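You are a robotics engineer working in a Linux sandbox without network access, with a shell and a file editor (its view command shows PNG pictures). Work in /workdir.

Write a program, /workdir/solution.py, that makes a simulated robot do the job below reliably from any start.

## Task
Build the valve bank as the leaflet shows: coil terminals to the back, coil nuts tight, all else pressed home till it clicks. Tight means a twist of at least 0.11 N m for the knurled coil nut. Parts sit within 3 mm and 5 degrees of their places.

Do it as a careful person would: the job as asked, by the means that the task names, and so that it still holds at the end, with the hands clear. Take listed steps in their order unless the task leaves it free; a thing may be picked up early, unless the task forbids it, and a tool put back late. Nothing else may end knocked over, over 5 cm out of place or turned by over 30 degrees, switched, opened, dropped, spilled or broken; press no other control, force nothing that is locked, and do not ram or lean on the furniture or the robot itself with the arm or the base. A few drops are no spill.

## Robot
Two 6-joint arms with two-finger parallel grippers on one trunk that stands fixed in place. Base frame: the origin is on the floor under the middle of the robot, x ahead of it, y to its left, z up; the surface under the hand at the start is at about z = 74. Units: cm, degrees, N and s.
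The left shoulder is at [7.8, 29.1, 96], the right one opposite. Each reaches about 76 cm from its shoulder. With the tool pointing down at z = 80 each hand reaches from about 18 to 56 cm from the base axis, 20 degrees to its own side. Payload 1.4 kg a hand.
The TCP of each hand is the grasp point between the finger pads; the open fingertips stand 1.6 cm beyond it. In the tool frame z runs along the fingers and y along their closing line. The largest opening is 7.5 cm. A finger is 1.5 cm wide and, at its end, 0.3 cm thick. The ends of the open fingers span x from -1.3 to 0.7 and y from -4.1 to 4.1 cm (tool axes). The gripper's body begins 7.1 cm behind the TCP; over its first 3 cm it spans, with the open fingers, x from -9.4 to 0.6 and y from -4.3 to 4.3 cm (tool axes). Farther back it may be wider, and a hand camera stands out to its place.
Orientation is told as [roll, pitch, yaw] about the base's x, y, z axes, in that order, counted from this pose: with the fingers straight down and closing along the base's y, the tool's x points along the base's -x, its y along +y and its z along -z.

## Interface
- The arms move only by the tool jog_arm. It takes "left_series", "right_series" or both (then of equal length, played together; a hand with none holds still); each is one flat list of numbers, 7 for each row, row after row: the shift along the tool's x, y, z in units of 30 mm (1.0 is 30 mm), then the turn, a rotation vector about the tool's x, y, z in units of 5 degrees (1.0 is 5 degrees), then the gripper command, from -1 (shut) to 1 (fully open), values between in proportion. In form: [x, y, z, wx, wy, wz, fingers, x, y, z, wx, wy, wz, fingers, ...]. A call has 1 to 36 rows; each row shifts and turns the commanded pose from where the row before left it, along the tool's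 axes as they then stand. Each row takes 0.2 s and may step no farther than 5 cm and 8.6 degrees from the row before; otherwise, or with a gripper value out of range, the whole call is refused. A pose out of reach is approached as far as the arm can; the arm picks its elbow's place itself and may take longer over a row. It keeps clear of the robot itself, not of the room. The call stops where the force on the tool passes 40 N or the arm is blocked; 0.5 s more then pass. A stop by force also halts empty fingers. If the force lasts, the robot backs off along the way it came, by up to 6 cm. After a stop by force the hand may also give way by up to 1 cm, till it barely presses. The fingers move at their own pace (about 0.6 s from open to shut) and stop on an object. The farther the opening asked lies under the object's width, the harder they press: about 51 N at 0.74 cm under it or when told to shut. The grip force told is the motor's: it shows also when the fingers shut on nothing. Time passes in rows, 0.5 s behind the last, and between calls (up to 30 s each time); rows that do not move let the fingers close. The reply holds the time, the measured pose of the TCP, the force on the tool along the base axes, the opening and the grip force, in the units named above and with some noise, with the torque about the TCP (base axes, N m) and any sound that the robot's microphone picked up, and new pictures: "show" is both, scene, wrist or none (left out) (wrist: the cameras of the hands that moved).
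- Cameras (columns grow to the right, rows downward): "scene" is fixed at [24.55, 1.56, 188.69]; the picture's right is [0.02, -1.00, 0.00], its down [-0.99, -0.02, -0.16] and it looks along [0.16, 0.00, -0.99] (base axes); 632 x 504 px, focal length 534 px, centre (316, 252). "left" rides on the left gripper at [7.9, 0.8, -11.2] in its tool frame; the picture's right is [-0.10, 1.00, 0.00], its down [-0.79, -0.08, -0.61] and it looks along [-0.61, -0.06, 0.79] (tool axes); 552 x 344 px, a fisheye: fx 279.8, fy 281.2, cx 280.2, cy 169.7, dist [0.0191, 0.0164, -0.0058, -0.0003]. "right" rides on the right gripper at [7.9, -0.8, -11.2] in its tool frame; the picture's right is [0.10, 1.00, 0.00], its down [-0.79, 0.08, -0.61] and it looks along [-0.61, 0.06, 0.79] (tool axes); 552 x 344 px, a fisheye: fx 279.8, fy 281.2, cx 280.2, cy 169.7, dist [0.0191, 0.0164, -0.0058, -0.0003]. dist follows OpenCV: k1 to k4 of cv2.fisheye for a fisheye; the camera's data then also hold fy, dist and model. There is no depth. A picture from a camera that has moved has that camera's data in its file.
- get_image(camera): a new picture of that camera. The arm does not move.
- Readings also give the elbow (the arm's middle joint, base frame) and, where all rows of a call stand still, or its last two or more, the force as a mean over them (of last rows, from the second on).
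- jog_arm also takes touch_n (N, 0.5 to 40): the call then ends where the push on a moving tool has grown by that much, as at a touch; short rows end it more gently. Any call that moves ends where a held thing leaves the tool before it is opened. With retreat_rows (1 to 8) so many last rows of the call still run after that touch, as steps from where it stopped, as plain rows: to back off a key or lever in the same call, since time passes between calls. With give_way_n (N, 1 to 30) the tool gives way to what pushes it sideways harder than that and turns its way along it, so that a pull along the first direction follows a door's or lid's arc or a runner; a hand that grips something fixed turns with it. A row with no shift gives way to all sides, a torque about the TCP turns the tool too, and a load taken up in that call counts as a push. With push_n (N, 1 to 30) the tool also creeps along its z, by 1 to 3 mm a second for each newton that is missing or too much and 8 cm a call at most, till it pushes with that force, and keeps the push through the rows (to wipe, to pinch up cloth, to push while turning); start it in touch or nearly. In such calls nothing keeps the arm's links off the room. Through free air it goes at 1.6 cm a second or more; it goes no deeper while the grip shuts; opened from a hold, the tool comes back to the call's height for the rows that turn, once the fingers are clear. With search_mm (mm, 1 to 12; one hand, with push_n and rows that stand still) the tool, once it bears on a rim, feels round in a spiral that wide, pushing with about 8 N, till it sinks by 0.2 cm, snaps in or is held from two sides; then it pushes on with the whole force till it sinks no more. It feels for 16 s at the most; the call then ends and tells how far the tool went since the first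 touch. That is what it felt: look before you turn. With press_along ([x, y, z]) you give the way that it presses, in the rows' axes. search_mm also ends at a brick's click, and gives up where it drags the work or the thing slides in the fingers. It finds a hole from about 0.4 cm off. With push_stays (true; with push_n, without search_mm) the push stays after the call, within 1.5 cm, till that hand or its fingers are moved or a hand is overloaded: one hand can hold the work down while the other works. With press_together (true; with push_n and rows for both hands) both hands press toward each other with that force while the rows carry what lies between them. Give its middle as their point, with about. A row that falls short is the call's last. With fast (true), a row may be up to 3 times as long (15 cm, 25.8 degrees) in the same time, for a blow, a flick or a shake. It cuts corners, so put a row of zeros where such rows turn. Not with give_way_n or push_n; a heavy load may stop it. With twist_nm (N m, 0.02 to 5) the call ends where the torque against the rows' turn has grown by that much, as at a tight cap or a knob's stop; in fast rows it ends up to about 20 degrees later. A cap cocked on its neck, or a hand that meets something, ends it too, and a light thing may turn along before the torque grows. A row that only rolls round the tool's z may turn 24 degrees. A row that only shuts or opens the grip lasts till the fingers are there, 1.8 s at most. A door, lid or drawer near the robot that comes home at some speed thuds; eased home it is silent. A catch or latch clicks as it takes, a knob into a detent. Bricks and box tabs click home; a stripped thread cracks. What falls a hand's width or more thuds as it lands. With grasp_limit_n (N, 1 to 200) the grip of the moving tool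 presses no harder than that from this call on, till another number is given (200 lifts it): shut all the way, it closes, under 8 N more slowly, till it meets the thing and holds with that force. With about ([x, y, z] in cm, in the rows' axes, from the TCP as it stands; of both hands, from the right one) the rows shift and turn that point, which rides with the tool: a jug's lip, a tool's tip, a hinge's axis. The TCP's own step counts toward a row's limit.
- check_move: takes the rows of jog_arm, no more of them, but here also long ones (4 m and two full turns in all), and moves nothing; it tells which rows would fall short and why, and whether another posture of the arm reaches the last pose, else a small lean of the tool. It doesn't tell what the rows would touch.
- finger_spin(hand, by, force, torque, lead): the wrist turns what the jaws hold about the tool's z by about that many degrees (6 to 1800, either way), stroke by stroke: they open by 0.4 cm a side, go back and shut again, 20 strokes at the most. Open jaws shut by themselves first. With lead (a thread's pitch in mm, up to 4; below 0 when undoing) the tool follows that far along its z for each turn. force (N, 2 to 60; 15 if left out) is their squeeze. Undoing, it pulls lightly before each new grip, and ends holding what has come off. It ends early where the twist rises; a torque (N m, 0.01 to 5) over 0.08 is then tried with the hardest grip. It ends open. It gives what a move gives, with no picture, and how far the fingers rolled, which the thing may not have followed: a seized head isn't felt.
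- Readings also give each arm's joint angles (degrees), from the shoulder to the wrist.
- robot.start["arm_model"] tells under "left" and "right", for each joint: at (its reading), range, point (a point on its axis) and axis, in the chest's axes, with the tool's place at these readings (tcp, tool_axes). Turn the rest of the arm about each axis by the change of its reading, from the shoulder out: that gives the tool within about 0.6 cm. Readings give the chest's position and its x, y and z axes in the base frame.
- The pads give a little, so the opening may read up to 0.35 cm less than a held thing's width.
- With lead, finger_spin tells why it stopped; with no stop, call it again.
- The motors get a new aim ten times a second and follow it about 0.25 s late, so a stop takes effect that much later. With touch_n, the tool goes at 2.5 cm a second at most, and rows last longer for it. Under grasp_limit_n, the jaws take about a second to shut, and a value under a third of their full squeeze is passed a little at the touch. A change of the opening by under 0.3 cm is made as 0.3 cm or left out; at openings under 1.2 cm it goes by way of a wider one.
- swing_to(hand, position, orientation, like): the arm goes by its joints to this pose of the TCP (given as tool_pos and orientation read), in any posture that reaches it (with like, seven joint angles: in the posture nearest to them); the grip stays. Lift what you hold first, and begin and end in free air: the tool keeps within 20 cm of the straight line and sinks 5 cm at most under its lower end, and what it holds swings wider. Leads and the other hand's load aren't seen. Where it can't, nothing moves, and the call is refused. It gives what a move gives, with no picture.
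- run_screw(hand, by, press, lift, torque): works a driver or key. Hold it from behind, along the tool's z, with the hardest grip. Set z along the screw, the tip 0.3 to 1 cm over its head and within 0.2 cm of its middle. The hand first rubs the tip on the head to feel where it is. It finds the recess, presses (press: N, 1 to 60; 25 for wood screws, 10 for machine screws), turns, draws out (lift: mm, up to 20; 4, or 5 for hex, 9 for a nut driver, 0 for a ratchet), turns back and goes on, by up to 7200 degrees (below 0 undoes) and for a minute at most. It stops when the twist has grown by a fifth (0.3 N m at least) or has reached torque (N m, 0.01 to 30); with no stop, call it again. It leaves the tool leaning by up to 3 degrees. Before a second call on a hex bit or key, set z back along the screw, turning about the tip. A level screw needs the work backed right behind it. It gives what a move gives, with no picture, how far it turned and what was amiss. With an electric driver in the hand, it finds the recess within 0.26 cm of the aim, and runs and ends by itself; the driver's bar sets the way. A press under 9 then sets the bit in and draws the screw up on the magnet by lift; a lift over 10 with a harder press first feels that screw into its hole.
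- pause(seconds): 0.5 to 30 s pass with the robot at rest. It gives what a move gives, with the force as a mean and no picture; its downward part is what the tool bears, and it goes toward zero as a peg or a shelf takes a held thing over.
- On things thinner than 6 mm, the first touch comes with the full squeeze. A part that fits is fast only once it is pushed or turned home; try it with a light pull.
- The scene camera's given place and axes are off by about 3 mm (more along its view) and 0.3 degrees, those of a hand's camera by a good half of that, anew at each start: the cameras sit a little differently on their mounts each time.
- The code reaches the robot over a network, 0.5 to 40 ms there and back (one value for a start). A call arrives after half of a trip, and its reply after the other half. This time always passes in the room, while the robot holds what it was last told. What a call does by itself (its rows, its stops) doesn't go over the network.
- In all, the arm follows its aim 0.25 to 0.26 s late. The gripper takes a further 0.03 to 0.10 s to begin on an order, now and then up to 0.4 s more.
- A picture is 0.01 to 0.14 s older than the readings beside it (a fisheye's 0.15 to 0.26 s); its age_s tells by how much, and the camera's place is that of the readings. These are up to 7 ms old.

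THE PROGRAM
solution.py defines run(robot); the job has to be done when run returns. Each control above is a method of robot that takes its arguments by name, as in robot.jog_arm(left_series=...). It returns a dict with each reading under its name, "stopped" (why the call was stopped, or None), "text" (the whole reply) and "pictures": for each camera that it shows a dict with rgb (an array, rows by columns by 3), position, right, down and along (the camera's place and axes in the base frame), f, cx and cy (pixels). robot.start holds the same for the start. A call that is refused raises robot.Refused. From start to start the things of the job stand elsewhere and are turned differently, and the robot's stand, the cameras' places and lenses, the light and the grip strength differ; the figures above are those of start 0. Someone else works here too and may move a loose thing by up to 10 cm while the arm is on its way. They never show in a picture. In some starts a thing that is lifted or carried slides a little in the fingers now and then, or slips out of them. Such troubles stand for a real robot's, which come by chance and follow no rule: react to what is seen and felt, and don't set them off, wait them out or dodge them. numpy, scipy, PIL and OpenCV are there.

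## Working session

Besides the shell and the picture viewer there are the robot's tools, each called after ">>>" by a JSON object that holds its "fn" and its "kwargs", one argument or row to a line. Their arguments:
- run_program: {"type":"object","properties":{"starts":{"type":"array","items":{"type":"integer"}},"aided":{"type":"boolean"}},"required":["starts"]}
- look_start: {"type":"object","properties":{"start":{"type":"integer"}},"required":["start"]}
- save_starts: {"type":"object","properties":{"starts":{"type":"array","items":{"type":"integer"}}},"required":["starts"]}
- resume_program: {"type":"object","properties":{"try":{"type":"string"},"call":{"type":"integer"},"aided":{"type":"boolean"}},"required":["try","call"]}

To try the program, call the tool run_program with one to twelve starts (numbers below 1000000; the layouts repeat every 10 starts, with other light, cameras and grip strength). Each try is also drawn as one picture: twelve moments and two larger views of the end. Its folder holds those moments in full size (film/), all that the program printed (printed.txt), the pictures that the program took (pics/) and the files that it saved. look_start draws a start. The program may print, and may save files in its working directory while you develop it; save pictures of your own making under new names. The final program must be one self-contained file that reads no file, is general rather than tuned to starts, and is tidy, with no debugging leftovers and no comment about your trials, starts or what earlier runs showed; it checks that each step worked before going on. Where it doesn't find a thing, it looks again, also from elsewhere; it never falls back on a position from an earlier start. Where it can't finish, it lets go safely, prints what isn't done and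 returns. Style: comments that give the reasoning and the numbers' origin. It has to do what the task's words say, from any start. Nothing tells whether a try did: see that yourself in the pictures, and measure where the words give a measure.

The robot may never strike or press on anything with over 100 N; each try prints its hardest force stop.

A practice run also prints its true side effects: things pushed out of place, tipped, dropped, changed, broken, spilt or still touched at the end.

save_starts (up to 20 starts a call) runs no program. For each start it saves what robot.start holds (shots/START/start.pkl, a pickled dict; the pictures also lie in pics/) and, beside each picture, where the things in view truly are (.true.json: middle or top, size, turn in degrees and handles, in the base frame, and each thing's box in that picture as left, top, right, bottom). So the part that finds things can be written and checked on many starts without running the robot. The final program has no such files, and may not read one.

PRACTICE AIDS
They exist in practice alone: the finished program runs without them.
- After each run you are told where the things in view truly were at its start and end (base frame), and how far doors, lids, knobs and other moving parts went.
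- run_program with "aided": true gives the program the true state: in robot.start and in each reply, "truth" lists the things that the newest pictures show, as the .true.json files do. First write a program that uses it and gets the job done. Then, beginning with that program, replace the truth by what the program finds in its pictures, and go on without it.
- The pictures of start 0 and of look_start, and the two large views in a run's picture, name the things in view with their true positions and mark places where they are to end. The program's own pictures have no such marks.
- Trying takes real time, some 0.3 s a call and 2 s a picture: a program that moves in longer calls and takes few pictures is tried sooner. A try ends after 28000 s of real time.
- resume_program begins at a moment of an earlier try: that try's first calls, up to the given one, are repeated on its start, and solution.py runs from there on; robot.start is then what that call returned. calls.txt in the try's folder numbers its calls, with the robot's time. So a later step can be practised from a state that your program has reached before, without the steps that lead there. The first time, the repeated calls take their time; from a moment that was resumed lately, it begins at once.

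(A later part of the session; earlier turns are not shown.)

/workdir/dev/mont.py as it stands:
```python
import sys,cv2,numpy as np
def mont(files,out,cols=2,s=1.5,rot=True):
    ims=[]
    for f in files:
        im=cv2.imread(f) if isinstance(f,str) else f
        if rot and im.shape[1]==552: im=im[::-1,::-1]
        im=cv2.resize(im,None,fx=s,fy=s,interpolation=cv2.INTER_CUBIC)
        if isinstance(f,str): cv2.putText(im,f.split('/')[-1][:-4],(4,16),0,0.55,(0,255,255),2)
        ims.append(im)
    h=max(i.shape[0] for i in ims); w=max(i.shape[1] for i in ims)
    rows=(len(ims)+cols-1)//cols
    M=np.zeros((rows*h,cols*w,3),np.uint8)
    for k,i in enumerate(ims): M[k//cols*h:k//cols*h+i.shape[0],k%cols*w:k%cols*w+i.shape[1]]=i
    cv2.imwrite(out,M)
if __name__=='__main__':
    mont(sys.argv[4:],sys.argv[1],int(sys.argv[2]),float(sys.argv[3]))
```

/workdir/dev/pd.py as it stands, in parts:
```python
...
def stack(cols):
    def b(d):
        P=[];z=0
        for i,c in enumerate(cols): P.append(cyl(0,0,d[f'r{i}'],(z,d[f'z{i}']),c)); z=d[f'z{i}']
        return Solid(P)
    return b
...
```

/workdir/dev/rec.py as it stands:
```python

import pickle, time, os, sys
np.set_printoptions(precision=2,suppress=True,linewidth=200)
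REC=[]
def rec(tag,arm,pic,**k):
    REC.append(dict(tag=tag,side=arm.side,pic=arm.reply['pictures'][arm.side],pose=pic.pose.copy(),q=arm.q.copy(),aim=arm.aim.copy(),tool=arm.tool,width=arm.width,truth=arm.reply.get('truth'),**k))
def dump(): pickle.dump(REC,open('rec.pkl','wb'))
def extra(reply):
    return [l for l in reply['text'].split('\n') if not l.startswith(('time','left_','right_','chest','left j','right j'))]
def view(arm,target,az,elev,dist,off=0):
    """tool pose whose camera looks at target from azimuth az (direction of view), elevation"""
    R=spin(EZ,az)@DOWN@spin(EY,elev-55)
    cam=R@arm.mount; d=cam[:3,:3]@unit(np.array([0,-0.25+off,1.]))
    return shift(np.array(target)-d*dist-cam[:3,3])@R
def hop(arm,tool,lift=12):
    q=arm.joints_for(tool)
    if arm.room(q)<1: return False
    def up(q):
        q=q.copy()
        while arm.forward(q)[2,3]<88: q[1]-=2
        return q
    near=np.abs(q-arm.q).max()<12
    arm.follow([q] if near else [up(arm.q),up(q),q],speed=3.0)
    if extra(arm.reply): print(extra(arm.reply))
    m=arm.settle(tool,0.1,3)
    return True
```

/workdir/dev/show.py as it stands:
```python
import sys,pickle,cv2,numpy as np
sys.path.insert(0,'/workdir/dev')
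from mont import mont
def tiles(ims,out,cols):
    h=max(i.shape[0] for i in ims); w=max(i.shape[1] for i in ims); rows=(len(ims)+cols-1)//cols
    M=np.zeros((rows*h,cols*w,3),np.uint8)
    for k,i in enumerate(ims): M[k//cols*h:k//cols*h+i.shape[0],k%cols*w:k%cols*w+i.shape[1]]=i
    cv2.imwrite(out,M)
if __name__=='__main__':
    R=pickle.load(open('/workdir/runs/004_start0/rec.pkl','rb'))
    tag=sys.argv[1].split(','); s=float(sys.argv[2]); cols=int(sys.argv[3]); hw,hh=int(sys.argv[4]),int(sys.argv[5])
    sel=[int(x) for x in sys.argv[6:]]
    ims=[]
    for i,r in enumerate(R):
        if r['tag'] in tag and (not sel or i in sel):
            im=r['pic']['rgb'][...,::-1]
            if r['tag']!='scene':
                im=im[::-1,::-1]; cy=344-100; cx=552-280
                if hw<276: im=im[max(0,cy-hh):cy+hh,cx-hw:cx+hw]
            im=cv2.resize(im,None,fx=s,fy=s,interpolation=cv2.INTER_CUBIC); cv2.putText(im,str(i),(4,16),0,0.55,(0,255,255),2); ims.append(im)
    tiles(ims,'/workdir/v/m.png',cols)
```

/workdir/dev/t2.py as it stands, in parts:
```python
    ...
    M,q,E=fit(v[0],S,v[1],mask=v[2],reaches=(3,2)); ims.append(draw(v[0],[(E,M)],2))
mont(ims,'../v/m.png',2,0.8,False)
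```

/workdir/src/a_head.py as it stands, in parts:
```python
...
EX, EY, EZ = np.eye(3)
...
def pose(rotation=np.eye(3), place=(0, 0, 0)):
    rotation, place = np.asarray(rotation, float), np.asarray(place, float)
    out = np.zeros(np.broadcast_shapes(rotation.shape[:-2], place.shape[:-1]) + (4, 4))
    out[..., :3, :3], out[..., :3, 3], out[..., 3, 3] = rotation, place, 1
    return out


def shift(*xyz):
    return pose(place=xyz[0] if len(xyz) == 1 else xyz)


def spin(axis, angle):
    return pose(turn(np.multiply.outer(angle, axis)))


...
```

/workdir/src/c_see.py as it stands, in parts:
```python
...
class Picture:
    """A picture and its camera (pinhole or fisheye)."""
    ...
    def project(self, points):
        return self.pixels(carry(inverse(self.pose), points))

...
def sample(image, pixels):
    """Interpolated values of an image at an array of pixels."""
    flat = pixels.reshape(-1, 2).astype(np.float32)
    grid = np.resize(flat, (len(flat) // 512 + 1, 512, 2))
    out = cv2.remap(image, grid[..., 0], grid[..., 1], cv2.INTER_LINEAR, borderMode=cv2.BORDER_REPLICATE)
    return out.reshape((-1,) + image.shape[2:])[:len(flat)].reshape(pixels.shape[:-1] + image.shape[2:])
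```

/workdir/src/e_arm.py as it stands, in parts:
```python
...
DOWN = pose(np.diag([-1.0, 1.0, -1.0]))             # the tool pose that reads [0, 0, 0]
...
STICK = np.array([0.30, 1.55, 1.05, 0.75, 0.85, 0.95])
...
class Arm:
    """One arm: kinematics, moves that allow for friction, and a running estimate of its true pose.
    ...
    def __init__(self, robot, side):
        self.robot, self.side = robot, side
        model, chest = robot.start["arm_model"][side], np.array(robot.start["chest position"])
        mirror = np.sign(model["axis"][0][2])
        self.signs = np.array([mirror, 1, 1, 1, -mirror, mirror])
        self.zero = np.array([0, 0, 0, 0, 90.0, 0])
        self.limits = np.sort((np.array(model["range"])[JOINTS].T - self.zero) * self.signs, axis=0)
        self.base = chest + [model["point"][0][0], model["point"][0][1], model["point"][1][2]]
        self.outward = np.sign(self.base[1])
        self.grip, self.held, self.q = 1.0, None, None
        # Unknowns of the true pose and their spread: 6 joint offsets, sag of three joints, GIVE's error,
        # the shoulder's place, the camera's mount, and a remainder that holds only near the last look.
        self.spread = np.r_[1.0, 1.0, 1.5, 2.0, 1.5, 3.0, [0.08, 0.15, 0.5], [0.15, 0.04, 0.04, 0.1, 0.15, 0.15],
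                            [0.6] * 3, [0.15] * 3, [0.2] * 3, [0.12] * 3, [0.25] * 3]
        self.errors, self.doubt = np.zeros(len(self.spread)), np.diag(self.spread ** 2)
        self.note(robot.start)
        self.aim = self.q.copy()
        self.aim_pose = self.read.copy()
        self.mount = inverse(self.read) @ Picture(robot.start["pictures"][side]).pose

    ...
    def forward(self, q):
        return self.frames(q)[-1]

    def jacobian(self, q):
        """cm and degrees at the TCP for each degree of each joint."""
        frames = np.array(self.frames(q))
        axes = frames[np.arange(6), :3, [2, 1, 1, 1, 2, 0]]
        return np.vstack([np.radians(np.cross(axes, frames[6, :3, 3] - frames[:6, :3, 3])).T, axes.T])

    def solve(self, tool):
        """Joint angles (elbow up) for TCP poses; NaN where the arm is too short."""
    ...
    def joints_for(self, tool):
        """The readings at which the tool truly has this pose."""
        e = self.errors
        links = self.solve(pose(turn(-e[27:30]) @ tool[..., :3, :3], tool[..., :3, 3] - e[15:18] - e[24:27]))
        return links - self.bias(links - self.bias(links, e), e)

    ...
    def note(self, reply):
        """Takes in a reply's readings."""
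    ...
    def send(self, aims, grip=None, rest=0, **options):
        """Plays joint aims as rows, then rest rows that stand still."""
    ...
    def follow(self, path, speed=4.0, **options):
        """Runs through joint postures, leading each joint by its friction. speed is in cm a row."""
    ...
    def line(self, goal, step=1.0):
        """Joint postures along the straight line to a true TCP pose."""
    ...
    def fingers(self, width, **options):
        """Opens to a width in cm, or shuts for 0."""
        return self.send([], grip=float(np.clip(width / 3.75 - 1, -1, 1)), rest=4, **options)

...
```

```bash
cd /workdir/dev; cat > lib.py <<'E'
import pickle,sys,os,glob
def load(*names):
    g={}
    for n in names or sorted(glob.glob('/workdir/src/*.py')): exec(compile(open(n if '/' in n else f'/workdir/src/{n}.py').read(),n,'exec'),g)
    return g
class Fake:
    def __init__(s,n=0): s.start=pickle.load(open(f'/workdir/shots/{n}/start.pkl','rb'))
E
cat > st.py <<'E'
from lib import *
globals().update(load())
np.set_printoptions(precision=2,suppress=True,linewidth=200)
L=pickle.load(open('../runs/003_start0/log.pkl','rb')); A={s:Arm(Fake(),s) for s in ('left','right')}
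X=[];Y=[];tags=[]
for l in L:
    a=A[l['side']]; a.note(l['reply']); p,R=l['cmd']; aim=a.solve(pose(R,p)); J=a.jacobian(a.q); s=l['side']
    tau=np.degrees(J[:3].T)@l['reply'][s+'_ft_force']/100+J[3:].T@l['reply'][s+'_ft_torque']
    X.append(aim-a.q);Y.append(tau);tags.append((s,l['tag']))
X=np.array(X);Y=np.array(Y); ok=np.isfinite(X).all(1)&(np.abs(X)<4).all(1)
for j in range(6):
    c=np.polyfit(np.radians(X[ok,j]),Y[ok,j],1); print(j,c,np.std(Y[ok,j]-np.polyval(c,np.radians(X[ok,j]))).round(3))
for i in range(len(L)):
    if tags[i][0]=='right' and tags[i][1] in('step0','step2') and i%2: print(tags[i][1],X[i],Y[i])
E
python3 st.py
```

```text
0 [-12.27   0.04] 0.373
1 [22.56  0.26] 0.427
2 [-68.17  -0.22] 1.029
3 [52.93  0.06] 1.132
4 [-1.45 -0.  ] 0.108
5 [-4.59 -0.03] 0.178
step0 [ 0.69   nan   nan   nan -0.41  1.49] [ 0.2  -0.33  0.13  0.51  0.1  -0.1 ]
step0 [ 0.57   nan   nan   nan -0.41  1.26] [ 0.34 -0.22 -0.27 -0.32  0.11 -0.04]
step0 [ 0.4    nan   nan   nan -0.39  1.03] [ 0.06  0.08  0.46  0.73  0.04 -0.13]
step0 [ 0.31   nan   nan   nan -0.4   0.83] [ 0.24  0.03  0.52  0.89  0.08 -0.11]
step0 [ 0.16   nan   nan   nan -0.42  0.65] [ 0.37  0.2  -0.01 -0.2   0.15 -0.  ]
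step0 [-0.04   nan   nan   nan -0.38  0.45] [ 0.08  0.97  0.36 -0.24  0.03  0.03]
step0 [ 0.13   nan   nan   nan -0.39  0.63] [ 0.01 -0.04 -0.42 -0.69  0.03 -0.02]
step0 [ 0.24   nan   nan   nan -0.4   0.84] [-0.46 -0.8  -1.66 -1.93 -0.06  0.15]
step0 [ 0.38   nan   nan   nan -0.4   0.97] [-0.21 -0.68 -1.76 -2.03  0.01  0.12]
step0 [ 0.48   nan   nan   nan -0.38  1.17] [-0.68 -1.36 -2.19 -2.05 -0.14  0.1 ]
step0 [ 0.62   nan   nan   nan -0.4   1.15] [-0.14 -1.23 -2.34 -2.28  0.03  0.18]
step0 [ 0.79   nan   nan   nan -0.38  1.19] [-0.34 -0.79 -2.13 -2.25 -0.04  0.18]
step0 [ 0.63   nan   nan   nan -0.4   1.03] [-0.62 -1.14 -2.22 -2.03 -0.15  0.12]
step0 [ 0.7    nan   nan   nan -0.37  1.07] [-0.18 -0.92 -2.4  -2.37  0.04  0.18]
step0 [ 0.71   nan   nan   nan -0.38  1.04] [-0.21 -0.77 -1.93 -1.84 -0.    0.14]
step0 [ 0.61   nan   nan   nan -0.38  0.9 ] [-0.3  -1.14 -2.29 -1.95 -0.02  0.07]
step0 [ 0.36   nan   nan   nan -0.39  0.66] [-0.16  1.37  1.25  0.59 -0.12 -0.09]
step0 [ 0.27   nan   nan   nan -0.41  0.5 ] [ 0.11  1.41  1.81  1.26 -0.04 -0.13]
step0 [ 0.19   nan   nan   nan -0.4   0.31] [ 0.33  1.29  2.39  2.08  0.1  -0.23]
step0 [ 0.04   nan   nan   nan -0.36  0.13] [ 0.28  1.23  2.53  2.36  0.03 -0.23]
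step2 [ 0.71   nan   nan   nan -0.34  0.91] [ 0.36  0.89  1.56  1.4   0.1  -0.18]
step2 [ 0.71   nan   nan   nan -0.29  0.9 ] [-0.1   1.34  1.8   1.39 -0.07 -0.16]
step2 [ 0.72   nan   nan   nan -0.33  0.91] [-0.07  1.32  1.9   1.56 -0.07 -0.22]
step2 [ 0.68   nan   nan   nan -0.32  0.89] [ 0.29  1.22  1.83  1.55  0.05 -0.14]
step2 [ 0.7    nan   nan   nan -0.33  0.9 ] [-0.04  1.32  1.81  1.45 -0.1  -0.17]
step2 [ 0.67   nan   nan   nan -0.31  0.88] [ 0.41  0.92  1.85  1.84  0.07 -0.21]
step2 [ 0.66   nan   nan   nan -0.33  0.88] [-0.04 -0.14  0.17  0.34  0.   -0.05]
step2 [ 0.63   nan   nan   nan -0.32  0.87] [ 0.06 -0.59 -0.74 -0.56  0.08  0.03]
step2 [ 0.6    nan   nan   nan -0.34  0.9 ] [-0.   -0.49 -0.47 -0.26  0.05  0.  ]
step2 [ 0.58   nan   nan   nan -0.31  0.89] [-0.21 -0.19 -0.79 -0.9  -0.08 -0.  ]
step2 [ 0.59   nan   nan   nan -0.29  0.9 ] [-0.14 -1.13 -0.84 -0.28 -0.   -0.03]
step2 [ 0.52   nan   nan   nan -0.3   0.82] [-0.48 -0.74 -0.73 -0.43 -0.11  0.  ]
step2 [ 0.55   nan   nan   nan -0.31  0.83] [ 0.04 -1.   -0.89 -0.45  0.09  0.05]
step2 [ 0.51   nan   nan   nan -0.33  0.81] [-0.02  0.13  0.08  0.03 -0.   -0.05]
step2 [ 0.51   nan   nan   nan -0.3   0.81] [-0.23 -0.68 -0.62 -0.3  -0.06 -0.01]
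step2 [ 0.51   nan   nan   nan -0.31  0.81] [-0.39 -0.41 -0.18  0.07 -0.1  -0.06]
step2 [ 0.52   nan   nan   nan -0.31  0.82] [-0.35 -0.42 -0.04  0.25 -0.07 -0.05]
step2 [ 0.52   nan   nan   nan -0.31  0.81] [ 0.28  1.07  1.86  1.61  0.08 -0.19]
step2 [ 0.51   nan   nan   nan -0.32  0.8 ] [ 0.34  0.89  1.23  0.95  0.11 -0.09]
step2 [ 0.49   nan   nan   nan -0.3   0.79] [-0.25  0.82  1.57  1.45 -0.13 -0.22]
```

```bash
cd /workdir; cat > dev/e4.py <<'E'
def run(robot):
    A={s:Arm(robot,s) for s in ('left','right')}
    L,R=A['left'],A['right']
    log=[]
    def put(a,tag): log.append((tag,a.aim.copy(),a.q.copy(),np.array(a.reply[a.side+'_ft_force']),np.array(a.reply[a.side+'_ft_torque']),a.reply['time'],extra(a.reply)))
    a=R
    for tool in (shift(48,-8,88)@DOWN@spin(EY,-25),shift(32,-12,82)@spin(EZ,60)@DOWN@spin(EY,20)):
        a.follow([a.joints_for(tool)]); put(a,'go')
        for d in [0.3]*12+[-0.3]*16+[0.1]*4+[0.5]*4+[0.1]*14:
            a.send([a.aim+d]); put(a,'step')
        a.send([],rest=5); put(a,'rest'); robot.pause(seconds=5); a.send([],rest=1); put(a,'rest')
        # dither
        for amp in (1.6,1.3):
            for off in (0,0.4,-0.3):
                c=a.aim+off
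                a.send([c+STICK*k*amp for k in (1,1,-.9,-.9,.8,.8,-.7,-.7,.6,.6,-.5,-.5,.4,.4,0)],rest=1); put(a,'dither')
    a.fingers(0)
    for lean in (0,25,45):
        tool=shift(34,-10,79)@spin(EZ,30)@DOWN@spin(EY,-lean)
        a.follow([a.joints_for(shift(0,0,4)@tool),a.joints_for(tool)]); put(a,'go')
        for k in range(22):
            J=a.jacobian(a.aim); a.send([a.aim+np.linalg.solve(J,[0,0,-0.4,0,0,0])]); put(a,'down%d'%lean)
            if a.reply['stopped'] or a.reply['right_ft_force'][2]>30: break
        a.follow([a.joints_for(shift(0,0,4)@tool)])
    pickle.dump(log,open('log.pkl','wb'))
E
cat src/a_head.py src/c_see.py src/e_arm.py dev/rec.py dev/e4.py > solution.py
```

```text
(no output)
```

>>> {"fn": "run_program", "kwargs": {
  "starts": [0]
}}

```text
start 0: the program crashed; ended at 49 s after 55 calls; force stops 0; side effects: none; picture: runs/005_start0/film.png
truly, at the start (base frame, cm): plug-on coil middle [54.5, 43.7, 75.3], turned -101.0 degrees; plug-on coil middle [45.0, 22.2, 75.3], turned -78.0 degrees; plug-on coil middle [60.7, 27.3, 75.3], turned -62.0 degrees; plug-on coil middle [64.7, 11.2, 75.3], turned -83.0 degrees; blue bank valve middle [48.6, 28.3, 77.0], turned -121.0 degrees; green bank valve middle [33.7, 29.9, 75.1], turned -97.0 degrees; yellow bank valve middle [63.0, 2.0, 75.1], turned 174.0 degrees; orange bank valve middle [72.4, 33.0, 75.1], turned 80.0 degrees; knurled coil nut middle [37.4, -34.8, 74.6], turned -1.0 degrees; knurled coil nut middle [27.3, -31.9, 74.6], turned -37.0 degrees; knurled coil nut middle [59.4, -18.8, 74.6], turned 147.0 degrees; knurled coil nut middle [42.9, -46.8, 74.6], turned -130.0 degrees; blanking plate middle [43.7, 40.4, 74.9], turned 51.0 degrees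; port stopper middle [39.0, -30.4, 74.6], turned -105.0 degrees; port stopper middle [62.7, -32.1, 74.6], turned 152.0 degrees; push-in gauge middle [33.8, -27.3, 76.1], turned 105.0 degrees
truly, at the end (base frame, cm): plug-on coil middle [54.5, 43.7, 75.3], turned -101.0 degrees; plug-on coil middle [45.0, 22.2, 75.3], turned -78.0 degrees; plug-on coil middle [60.7, 27.3, 75.3], turned -62.0 degrees; plug-on coil middle [64.7, 11.2, 75.3], turned -83.0 degrees; blue bank valve middle [48.6, 28.3, 77.0], turned -121.0 degrees; green bank valve middle [33.7, 29.9, 75.1], turned -97.0 degrees; yellow bank valve middle [63.0, 2.0, 75.1], turned 174.0 degrees; orange bank valve middle [72.4, 33.0, 75.1], turned 80.0 degrees; knurled coil nut middle [37.4, -34.8, 74.6], turned -1.0 degrees; knurled coil nut middle [27.3, -31.9, 74.6], turned -37.0 degrees; knurled coil nut middle [59.4, -18.8, 74.6], turned 147.0 degrees; knurled coil nut middle [42.9, -46.8, 74.6], turned -130.0 degrees; blanking plate middle [43.7, 40.4, 74.9], turned 51.0 degrees; port stopper middle [39.0, -30.4, 74.6], turned -105.0 degrees; port stopper middle [62.7, -32.1, 74.6], turned 152.0 degrees; push-in gauge middle [33.8, -27.3, 76.1], turned 105.0 degrees
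Traceback (most recent call last):
  File "solution.py", line 395, in run
    a.send([c+STICK*k*amp for k in (1,1,-.9,-.9,.8,.8,-.7,-.7,.6,.6,-.5,-.5,.4,.4,0)],rest=1); put(a,'dither')
    ~~~~~~^^^^^^^^^^^^^^^^^^^^^^^^^^^^^^^^^^^^^^^^^^^^^^^^^^^^^^^^^^^^^^^^^^^^^^^^^^^^^^^^^^^
  File "solution.py", line 288, in send
    self.note(self.robot.jog_arm(**{self.side + "_series": series}, **options))
              ~~~~~~~~~~~~~~~~~~^^^^^^^^^^^^^^^^^^^^^^^^^^^^^^^^^^^^^^^^^^^^^^
Refused: row 3 steps farther than a row can; nothing moved
```

```bash
cd /workdir; sed -i 's/a.send(\[c+STICK\*k\*amp for k in (1,1,-.9,-.9,.8,.8,-.7,-.7,.6,.6,-.5,-.5,.4,.4,0)\],rest=1)/a.send(a.paced([c+STICK*k*amp for k in (1,1,-.9,-.9,.8,.8,-.7,-.7,.6,.6,-.5,-.5,.4,.4,0)]),rest=1)/; s/for amp in (1.6,1.3)/for amp in (1.3,)/' dev/e4.py; cat src/a_head.py src/c_see.py src/e_arm.py dev/rec.py dev/e4.py > solution.py
```

```text
(no output)
```

>>> {"fn": "run_program", "kwargs": {
  "starts": [0]
}}

```text
start 0: the program ran to its end; ended at 166 s after 167 calls; force stops 0; side effects: none; picture: runs/006_start0/film.png
truly, at the start (base frame, cm): plug-on coil middle [54.5, 43.7, 75.3], turned -101.0 degrees; plug-on coil middle [45.0, 22.2, 75.3], turned -78.0 degrees; plug-on coil middle [60.7, 27.3, 75.3], turned -62.0 degrees; plug-on coil middle [64.7, 11.2, 75.3], turned -83.0 degrees; blue bank valve middle [48.6, 28.3, 77.0], turned -121.0 degrees; green bank valve middle [33.7, 29.9, 75.1], turned -97.0 degrees; yellow bank valve middle [63.0, 2.0, 75.1], turned 174.0 degrees; orange bank valve middle [72.4, 33.0, 75.1], turned 80.0 degrees; knurled coil nut middle [37.4, -34.8, 74.6], turned -1.0 degrees; knurled coil nut middle [27.3, -31.9, 74.6], turned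 -37.0 degrees; knurled coil nut middle [59.4, -18.8, 74.6], turned 147.0 degrees; knurled coil nut middle [42.9, -46.8, 74.6], turned -130.0 degrees; blanking plate middle [43.7, 40.4, 74.9], turned 51.0 degrees; port stopper middle [39.0, -30.4, 74.6], turned -105.0 degrees; port stopper middle [62.7, -32.1, 74.6], turned 152.0 degrees; push-in gauge middle [33.8, -27.3, 76.1], turned 105.0 degrees
truly, at the end (base frame, cm): plug-on coil middle [54.5, 43.7, 75.3], turned -101.0 degrees; plug-on coil middle [45.0, 22.2, 75.3], turned -78.0 degrees; plug-on coil middle [60.7, 27.3, 75.3], turned -62.0 degrees; plug-on coil middle [64.7, 11.2, 75.3], turned -83.0 degrees; blue bank valve middle [48.6, 28.3, 77.0], turned -121.0 degrees; green bank valve middle [33.7, 29.9, 75.1], turned -97.0 degrees; yellow bank valve middle [63.0, 2.0, 75.1], turned 174.0 degrees; orange bank valve middle [72.4, 33.0, 75.1], turned 80.0 degrees; knurled coil nut middle [37.4, -34.8, 74.6], turned -1.0 degrees; knurled coil nut middle [27.3, -31.9, 74.6], turned -37.0 degrees; knurled coil nut middle [59.4, -18.8, 74.6], turned 147.0 degrees; knurled coil nut middle [42.9, -46.8, 74.6], turned -130.0 degrees; blanking plate middle [43.7, 40.4, 74.9], turned 51.0 degrees; port stopper middle [39.0, -30.4, 74.6], turned -105.0 degrees; port stopper middle [62.7, -32.1, 74.6], turned 152.0 degrees; push-in gauge middle [33.8, -27.3, 76.1], turned 105.0 degrees
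```

```bash
cd /workdir/dev; cat > st.py <<'E'
from lib import *
import matplotlib; matplotlib.use('Agg'); import matplotlib.pyplot as plt
globals().update(load())
np.set_printoptions(precision=2,suppress=True,linewidth=200)
L=pickle.load(open('../runs/006_start0/log.pkl','rb')); a=Arm(Fake(),'right')
aim=np.array([l[1] for l in L]); q=np.array([l[2] for l in L])
tau=np.array([np.degrees(a.jacobian(l[2])[:3].T)@l[3]/100+a.jacobian(l[2])[3:].T@l[4] for l in L])
f,ax=plt.subplots(6,2,figsize=(18,14),width_ratios=[3,1])
for j in range(6):
    ax[j,0].plot((aim-q)[:,j],'.-'); ax[j,0].plot(np.clip(np.diff(q[:,j],prepend=q[0,j]),-1,1),'.-'); ax[j,0].grid(); ax[j,0].set_ylim(-3,3); ax[j,1].plot((aim-q)[:,j],tau[:,j],'.')
    print(j,np.polyfit(np.radians(aim-q)[:,j],tau[:,j],1))
plt.tight_layout(); plt.savefig('../v/m.png',dpi=90)
for l in L:
    if l[0].startswith('down') or l[0] in('dither','rest'): print(l[0],l[1]-l[2],a.forward(l[2])[:3,3],l[3],l[6] or '')
E
python3 st.py
```

```text
Traceback (most recent call last):
  File "/workdir/dev/st.py", line 2, in <module>
    import matplotlib; matplotlib.use('Agg'); import matplotlib.pyplot as plt
    ^^^^^^^^^^^^^^^^^
ModuleNotFoundError: No module named 'matplotlib'
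```

```bash
cd /workdir/dev; cat > plot.py <<'E'
import cv2,numpy as np
def plot(series,w=1200,h=220,ylim=None,x=None,line=True):
    im=np.full((h,w,3),255,np.uint8); lo,hi=ylim or (min(np.nanmin(s) for s in series),max(np.nanmax(s) for s in series))
    Y=lambda v:int(np.clip(h-5-(v-lo)/(hi-lo+1e-9)*(h-10),-5,h+5))
    st=10**np.floor(np.log10(hi-lo+1e-9)-0.3)
    for g in np.arange(np.ceil(lo/st)*st,hi,st): cv2.line(im,(0,Y(g)),(w,Y(g)),(120,)*3 if abs(g)<1e-9 else (225,)*3); cv2.putText(im,f'{g:.3g}',(0,Y(g)),0,0.33,(0,0,0))
    for s,c in zip(series,[(200,0,0),(0,0,220),(0,150,0),(150,0,150),(0,150,200),(0,0,0)]):
        xs=np.arange(len(s)) if x is None else np.asarray(x); X=(25+(xs-xs.min())/(np.ptp(xs)+1e-9)*(w-30)).astype(int)
        P=[(int(a),Y(v)) for a,v in zip(X,s) if np.isfinite(v)]
        for p in P: cv2.circle(im,p,2,c,-1)
        if line: cv2.polylines(im,[np.array(P)],False,c)
    cv2.rectangle(im,(0,0),(w-1,h-1),(0,0,0)); return im
E
cat > st.py <<'E'
from lib import *
from plot import plot
globals().update(load())
np.set_printoptions(precision=2,suppress=True,linewidth=200)
L=pickle.load(open('../runs/006_start0/log.pkl','rb')); a=Arm(Fake(),'right')
aim=np.array([l[1] for l in L]); q=np.array([l[2] for l in L])
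tau=np.array([np.degrees(a.jacobian(l[2])[:3].T)@l[3]/100+a.jacobian(l[2])[3:].T@l[4] for l in L])
ims=[]
for j in range(6):
    ims.append(np.hstack([plot([(aim-q)[:,j],np.clip(np.diff(q[:,j],prepend=q[0,j]),-1,1)],1400,ylim=(-2.2,2.2)),plot([tau[:,j]],400,x=(aim-q)[:,j],line=False)]))
    print(j,np.polyfit(np.radians(aim-q)[:,j],tau[:,j],1))
cv2.imwrite('../v/m.png',np.vstack(ims))
for l in L:
    if l[0].startswith('down') or l[0] in('dither','rest'): print(l[0],l[1]-l[2],a.forward(l[2])[:3,3],l[3],l[6] or '')
E
python3 st.py
```

```text
0 [-20.37   0.03]
1 [-56.02   0.18]
2 [-43.1   -0.07]
3 [-9.74  0.08]
4 [-7.53 -0.01]
5 [-4.16 -0.  ]
rest [0.53 1.55 0.3  0.87 0.68 0.97] [46.17 -6.29 86.24] [-0.4 -1.4  1.3] 
rest [0.47 1.49 0.2  0.87 0.67 0.98] [46.09 -6.29 86.14] [-0.1  0.3  0.4] 
dither [ 0.02 -0.32 -0.32 -0.35  0.12 -0.06] [44.86 -6.36 84.42] [-1.8  0.2 -0.3] 
dither [ 0.34 -0.3  -0.64  0.13 -0.02  0.22] [44.36 -6.4  83.8 ] [-0.1  0.4 -0.3] 
dither [-0.02 -0.6   0.49  0.07  0.    0.08] [45.15 -5.97 84.47] [1.3 0.6 0.6] 
rest [0.48 1.2  0.48 0.93 0.88 0.72] [ 28.55 -12.35  81.07] [ 0.5 -0.6  1.5] 
rest [0.42 1.16 0.39 0.93 0.88 0.74] [ 28.48 -12.37  81.04] [ 0.4 -0.8  1.3] 
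dither [ 0.18 -0.51 -0.17  0.01  0.03 -0.05] [ 27.39 -12.81  80.44] [-0.3 -0.2 -0.4] 
dither [ 0.1  -0.28 -0.42  0.04  0.12 -0.25] [ 26.76 -12.93  80.4 ] [-0.2 -0.5 -0.6] 
dither [-0.16 -0.26  0.13 -0.01 -0.13 -0.03] [ 27.29 -12.52  80.55] [-0.5 -0.1 -1.3] 
down0 [-0.39  1.45  0.65 -0.63  0.74  0.86] [34.31 -9.7  79.03] [0.  0.  2.1] 
down0 [-0.39  1.47  0.68 -0.75  0.74  0.85] [34.3  -9.71 78.66] [-0.3 -0.1  1.7] 
down0 [-0.35  1.44  0.55 -0.62  0.74  0.82] [34.29 -9.75 78.19] [0.  0.  2.3] 
down0 [-0.25  1.43  0.68 -0.73  0.74  0.83] [34.36 -9.77 77.83] [-1.1 -0.5  2.4] 
down0 [-0.26  1.36  0.61 -0.57  0.74  0.82] [34.37 -9.76 77.36] [-0.2  1.2  2.4] 
down0 [-0.26  1.18  0.79 -0.64  0.73  0.82] [34.4  -9.73 76.91] [-0.9  0.3  1. ] 
down0 [-0.25  1.3   0.75 -0.65  0.74  0.83] [34.42 -9.73 76.56] [ 0.1 -0.4  1.9] 
down0 [-0.24  1.19  0.71 -0.52  0.73  0.78] [34.42 -9.73 76.08] [-0.5  1.   0.9] 
down0 [-0.25  1.48  0.44 -0.56  0.75  0.78] [34.34 -9.79 75.77] [0.5 0.1 1.8] 
down0 [-0.29  1.84  0.51 -0.87  0.74  0.75] [34.37 -9.72 75.62] [-0.2  0.1  5.6] 
down0 [-0.26  2.4   0.56 -1.46  0.73  0.77] [34.38 -9.74 75.6 ] [-1.  -1.2  6.6] 
down0 [-0.26  2.92  0.65 -2.1   0.73  0.77] [34.38 -9.74 75.56] [-1.1 -0.4  9.4] 
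down0 [-0.21  3.48  0.7  -2.72  0.69  0.74] [34.39 -9.76 75.54] [-2.1 -0.7 11.4] 
down0 [-0.19  4.08  0.66 -3.25  0.64  0.75] [34.38 -9.76 75.51] [-3.8 -0.7 14.5] 
down0 [-0.18  4.6   0.71 -3.9   0.64  0.76] [34.37 -9.78 75.46] [-3.3 -0.8 16.8] 
down0 [-0.19  5.12  0.82 -4.59  0.64  0.75] [34.37 -9.77 75.44] [-2.8 -1.6 18.9] 
down0 [-0.19  5.68  0.87 -5.26  0.64  0.76] [34.37 -9.77 75.42] [-2.9 -2.7 20. ] 
down0 [-0.18  6.03  1.27 -6.28  0.58  0.76] [34.38 -9.75 75.4 ] [-3.7 -3.  22.9] 
down0 [-0.19  6.5   1.46 -7.07  0.57  0.76] [34.38 -9.73 75.37] [-2.1 -1.4 24.2] 
down0 [-0.2   7.03  1.53 -7.76  0.56  0.75] [34.38 -9.73 75.35] [-3.1 -2.6 27.3] 
down0 [-0.07  7.4   1.84 -8.71  0.36  0.77] [34.4  -9.74 75.31] [-3.  -2.3 29.6] 
down0 [-0.06  7.64  2.18 -9.68  0.38  0.72] [34.38 -9.77 75.21] [-2.7 -2.6 30.6] 
down25 [ 0.46  1.48  0.77 -1.51 -0.68  0.98] [ 34.23 -10.05  78.92] [-0.1 -0.8  1.8] 
down25 [ 0.39  1.32  0.6  -1.36 -0.62  0.94] [ 34.13 -10.09  78.37] [ 0.1 -1.   2.3] 
down25 [ 0.37  1.27  0.63 -1.18 -0.61  0.94] [ 34.2  -10.03  77.97] [0.  0.  1.8] 
down25 [ 0.39  1.33  0.78 -1.37 -0.61  0.94] [ 34.25 -10.    77.64] [ 1.1 -1.2  2.8] 
down25 [ 0.39  1.4   0.64 -1.31 -0.61  0.94] [ 34.22 -10.03  77.23] [ 0.9 -0.4  2. ] 
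down25 [ 0.37  1.35  0.56 -1.23 -0.62  0.93] [ 34.18 -10.03  76.78] [ 1.  -0.7  2.5] 
down25 [ 0.38  1.3   0.58 -1.16 -0.61  0.94] [ 34.21 -10.02  76.36] [-0.5 -0.5  2.7] 
down25 [ 0.35  1.54  0.57 -1.19 -0.61  0.93] [34.26 -9.97 76.09] [ 0.3 -0.4  5.2] 
down25 [ 0.37  2.29  0.63 -2.   -0.6   0.94] [34.26 -9.99 76.05] [-1.4 -1.  10.6] 
down25 [ 0.45  3.03  0.72 -2.83 -0.61  0.93] [ 34.29 -10.02  76.01] [-2.9 -2.1 13.1] 
down25 [ 0.36  3.83  0.8  -3.72 -0.61  0.93] [34.25 -9.98 75.99] [-3.4 -3.7 17.9] 
down25 [ 0.5   4.58  0.86 -4.53 -0.6   0.95] [ 34.31 -10.05  75.95] [-6.8 -4.4 23.6] 
down25 [ 0.46  5.37  0.89 -5.34 -0.61  0.93] [ 34.29 -10.03  75.92] [-7.6 -5.3 28.2] 
down25 [ 0.35  6.14  0.93 -6.24 -0.55  0.88] [ 34.24 -10.    75.87] [-8.2 -6.1 30.8] 
down45 [ 0.38  0.95 -0.07 -0.63 -0.68 -0.69] [ 33.8  -10.34  78.29] [ 0.4 -1.4  2.6] 
down45 [ 0.28  0.94  0.03 -0.72 -0.67 -0.68] [ 33.8  -10.26  77.91] [-0.9  0.8  1.8] 
down45 [ 0.3   1.13  0.1  -0.81 -0.64 -0.71] [ 33.88 -10.22  77.62] [ 0.5 -0.7  2.6] 
down45 [ 0.31  0.96  0.19 -0.8  -0.65 -0.71] [ 33.89 -10.22  77.17] [ 0.5 -0.4  2.2] 
down45 [ 0.21  0.98  0.17 -0.74 -0.65 -0.7 ] [ 33.88 -10.16  76.78] [-0.1  1.9  2.5] 
down45 [ 0.29  1.18  0.18 -0.91 -0.64 -0.71] [ 33.92 -10.19  76.45] [0.4 0.5 2.2] 
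down45 [ 0.3   1.66  0.05 -0.95 -0.63 -0.69] [ 33.97 -10.17  76.26] [-0.1 -0.7  3.4] 
down45 [ 0.29  2.62 -0.35 -1.09 -0.66 -0.68] [ 33.95 -10.16  76.22] [-4.6 -2.4 11.7] 
down45 [ 0.23  3.54 -0.83 -1.03 -0.59 -0.63] [ 33.93 -10.17  76.17] [-9.9 -7.4 21.3] 
down45 [ 0.29  4.48 -1.26 -1.14 -0.59 -0.62] [ 33.94 -10.21  76.13] [-15.3  -9.4  30.5] 
```

View /workdir/v/m.png

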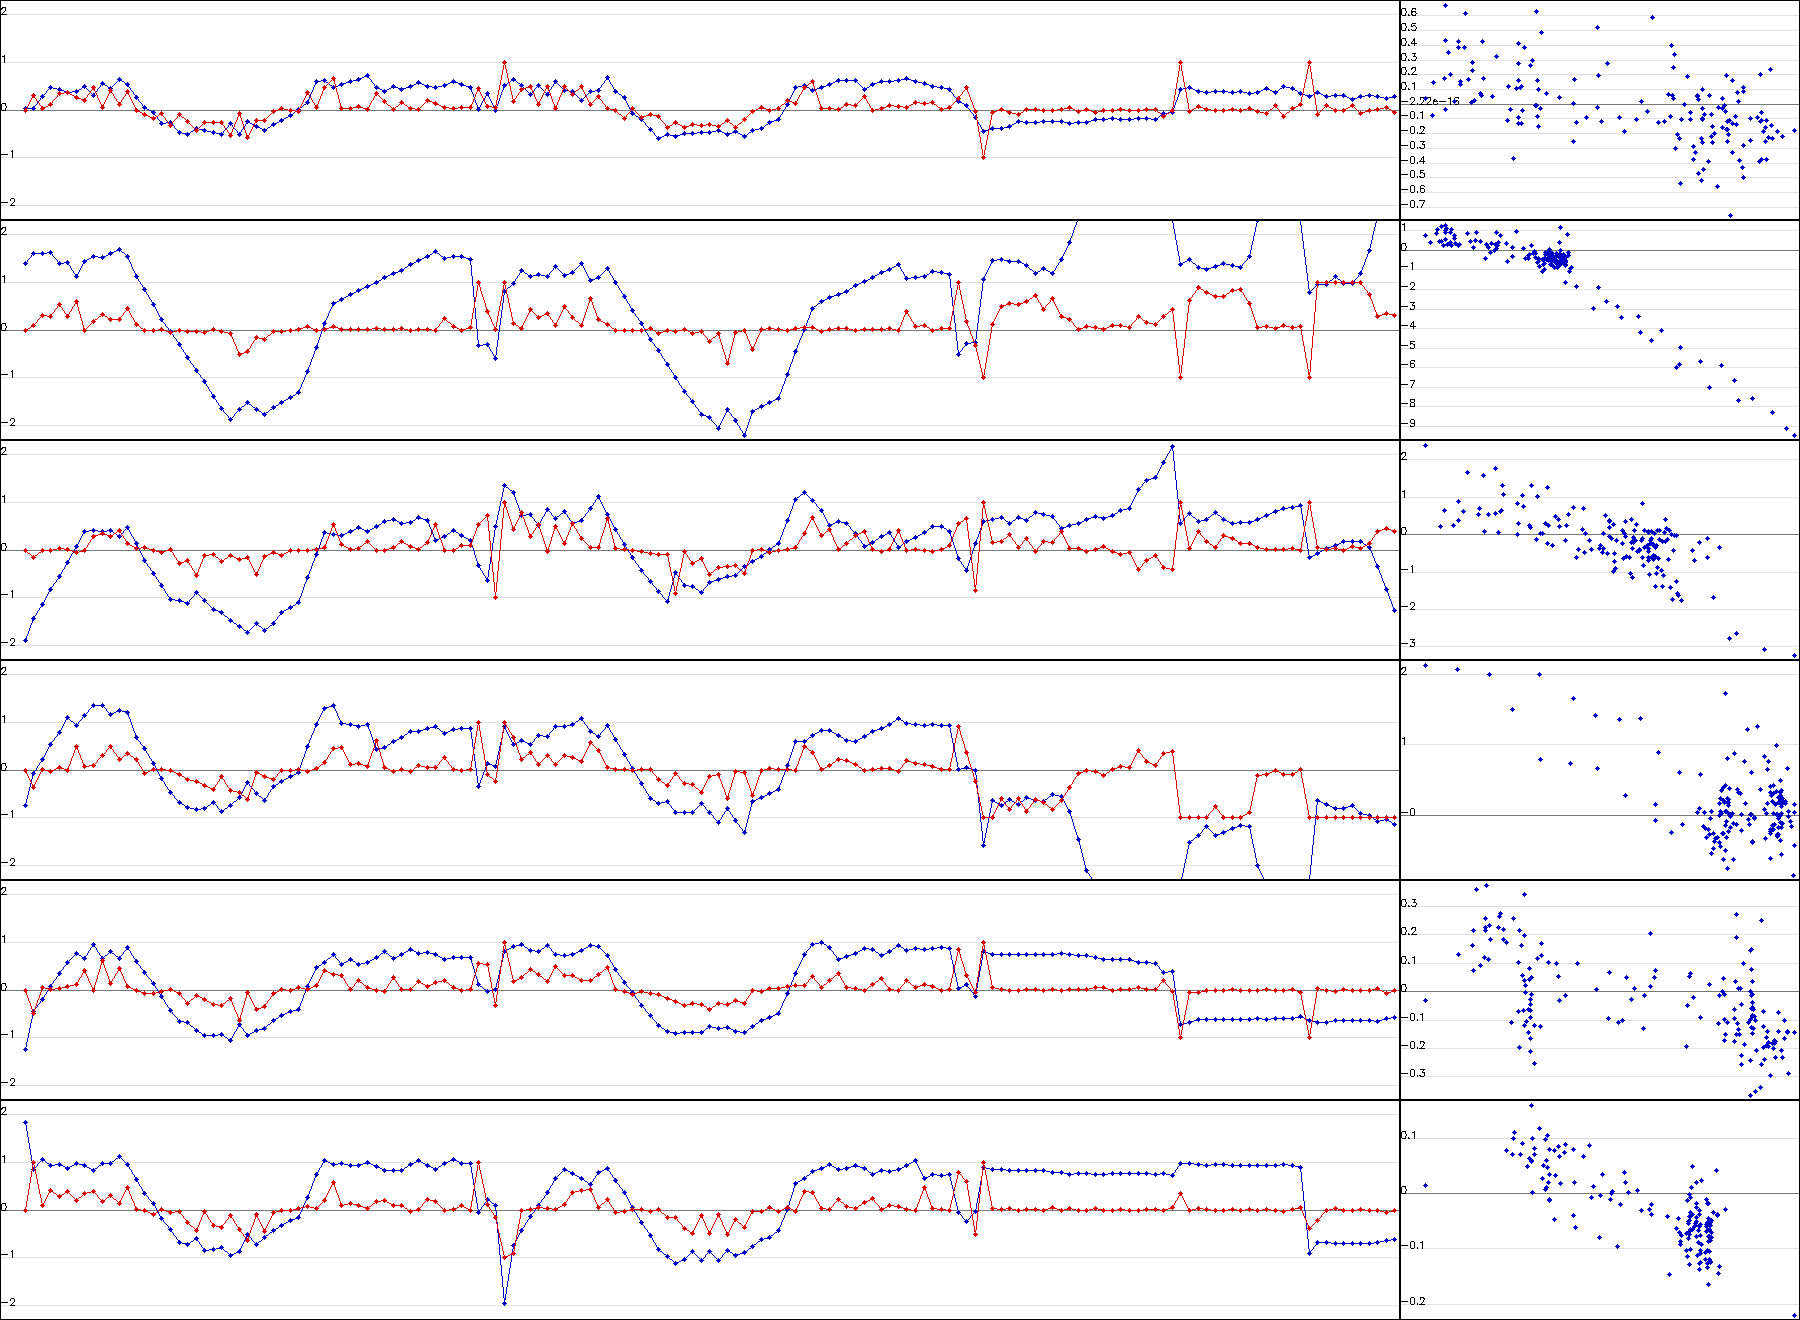

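```bash
cd /workdir; python3 dev/mont.py v/m.png 5 0.6 $(for i in $(seq 0 19); do echo shots/$i/pics/000_scene.png; done)
```

```text
(no output)
```

View /workdir/v/m.png

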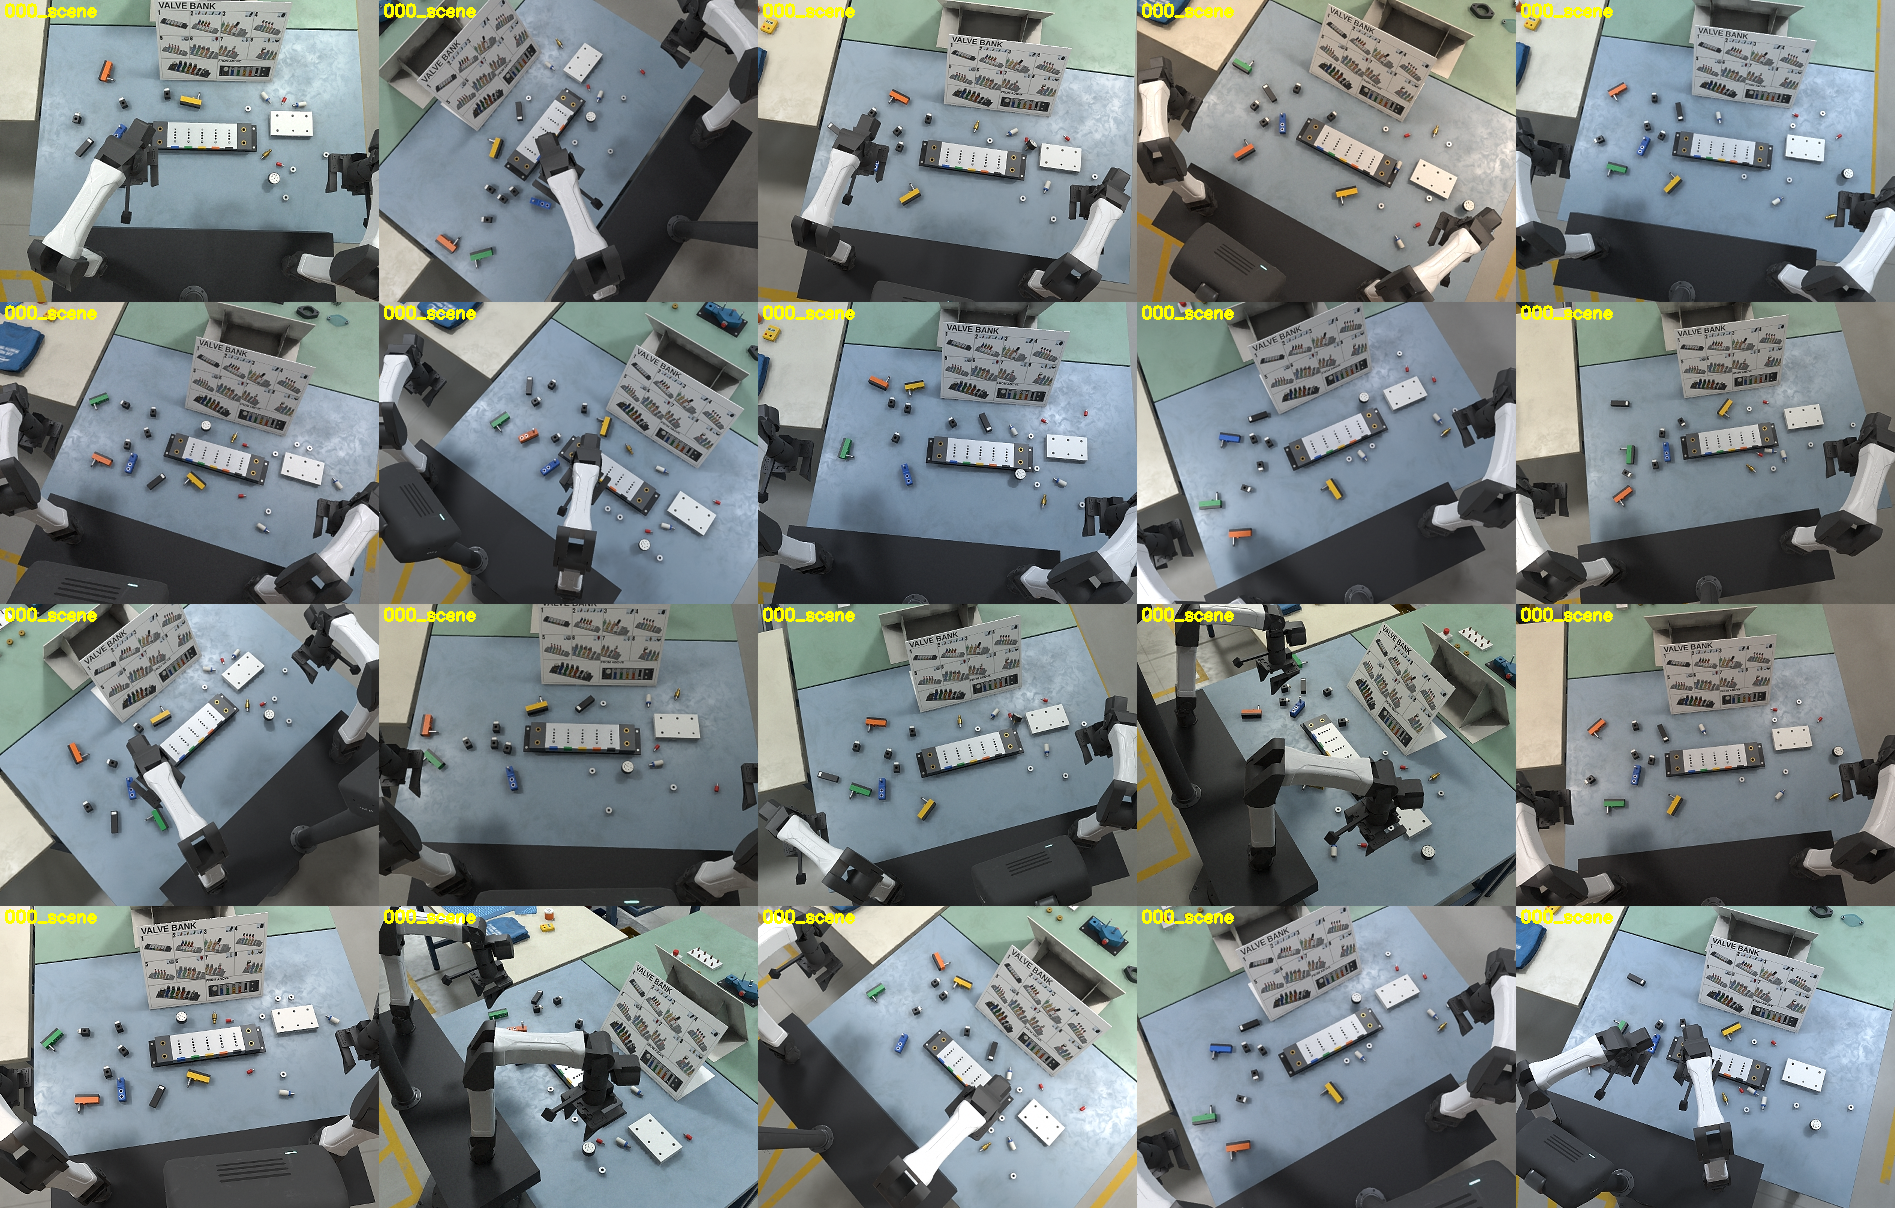

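```bash
cd /workdir/dev; cat > or.py <<'E'
from lib import *
from show import tiles
globals().update(load())
ims=[]
for s in range(10):
    p=Picture(Fake(s if s!=1 else 11).start['pictures']['scene'])
    xs=np.arange(105,5,-.25); ys=np.arange(75,-80,-.25)
    im=sample(p.rgb,p.project(np.stack(np.broadcast_arrays(xs[:,None],ys[None],74.),-1)))[...,::-1].copy()
    for x in range(10,101,10): cv2.line(im,(0,(105-x)*4),(12,(105-x)*4),(0,255,255)); cv2.putText(im,str(x),(14,(105-x)*4+4),0,.35,(0,255,255))
    for x in range(10,101,10):
        for y in range(-70,71,10): cv2.circle(im,((75-y)*4,(105-x)*4),1,(0,0,255) if y else (0,255,255),-1)
    ims.append(im)
tiles(ims,'../v/m.png',3)
E
python3 or.py
```

```text
(no output)
```

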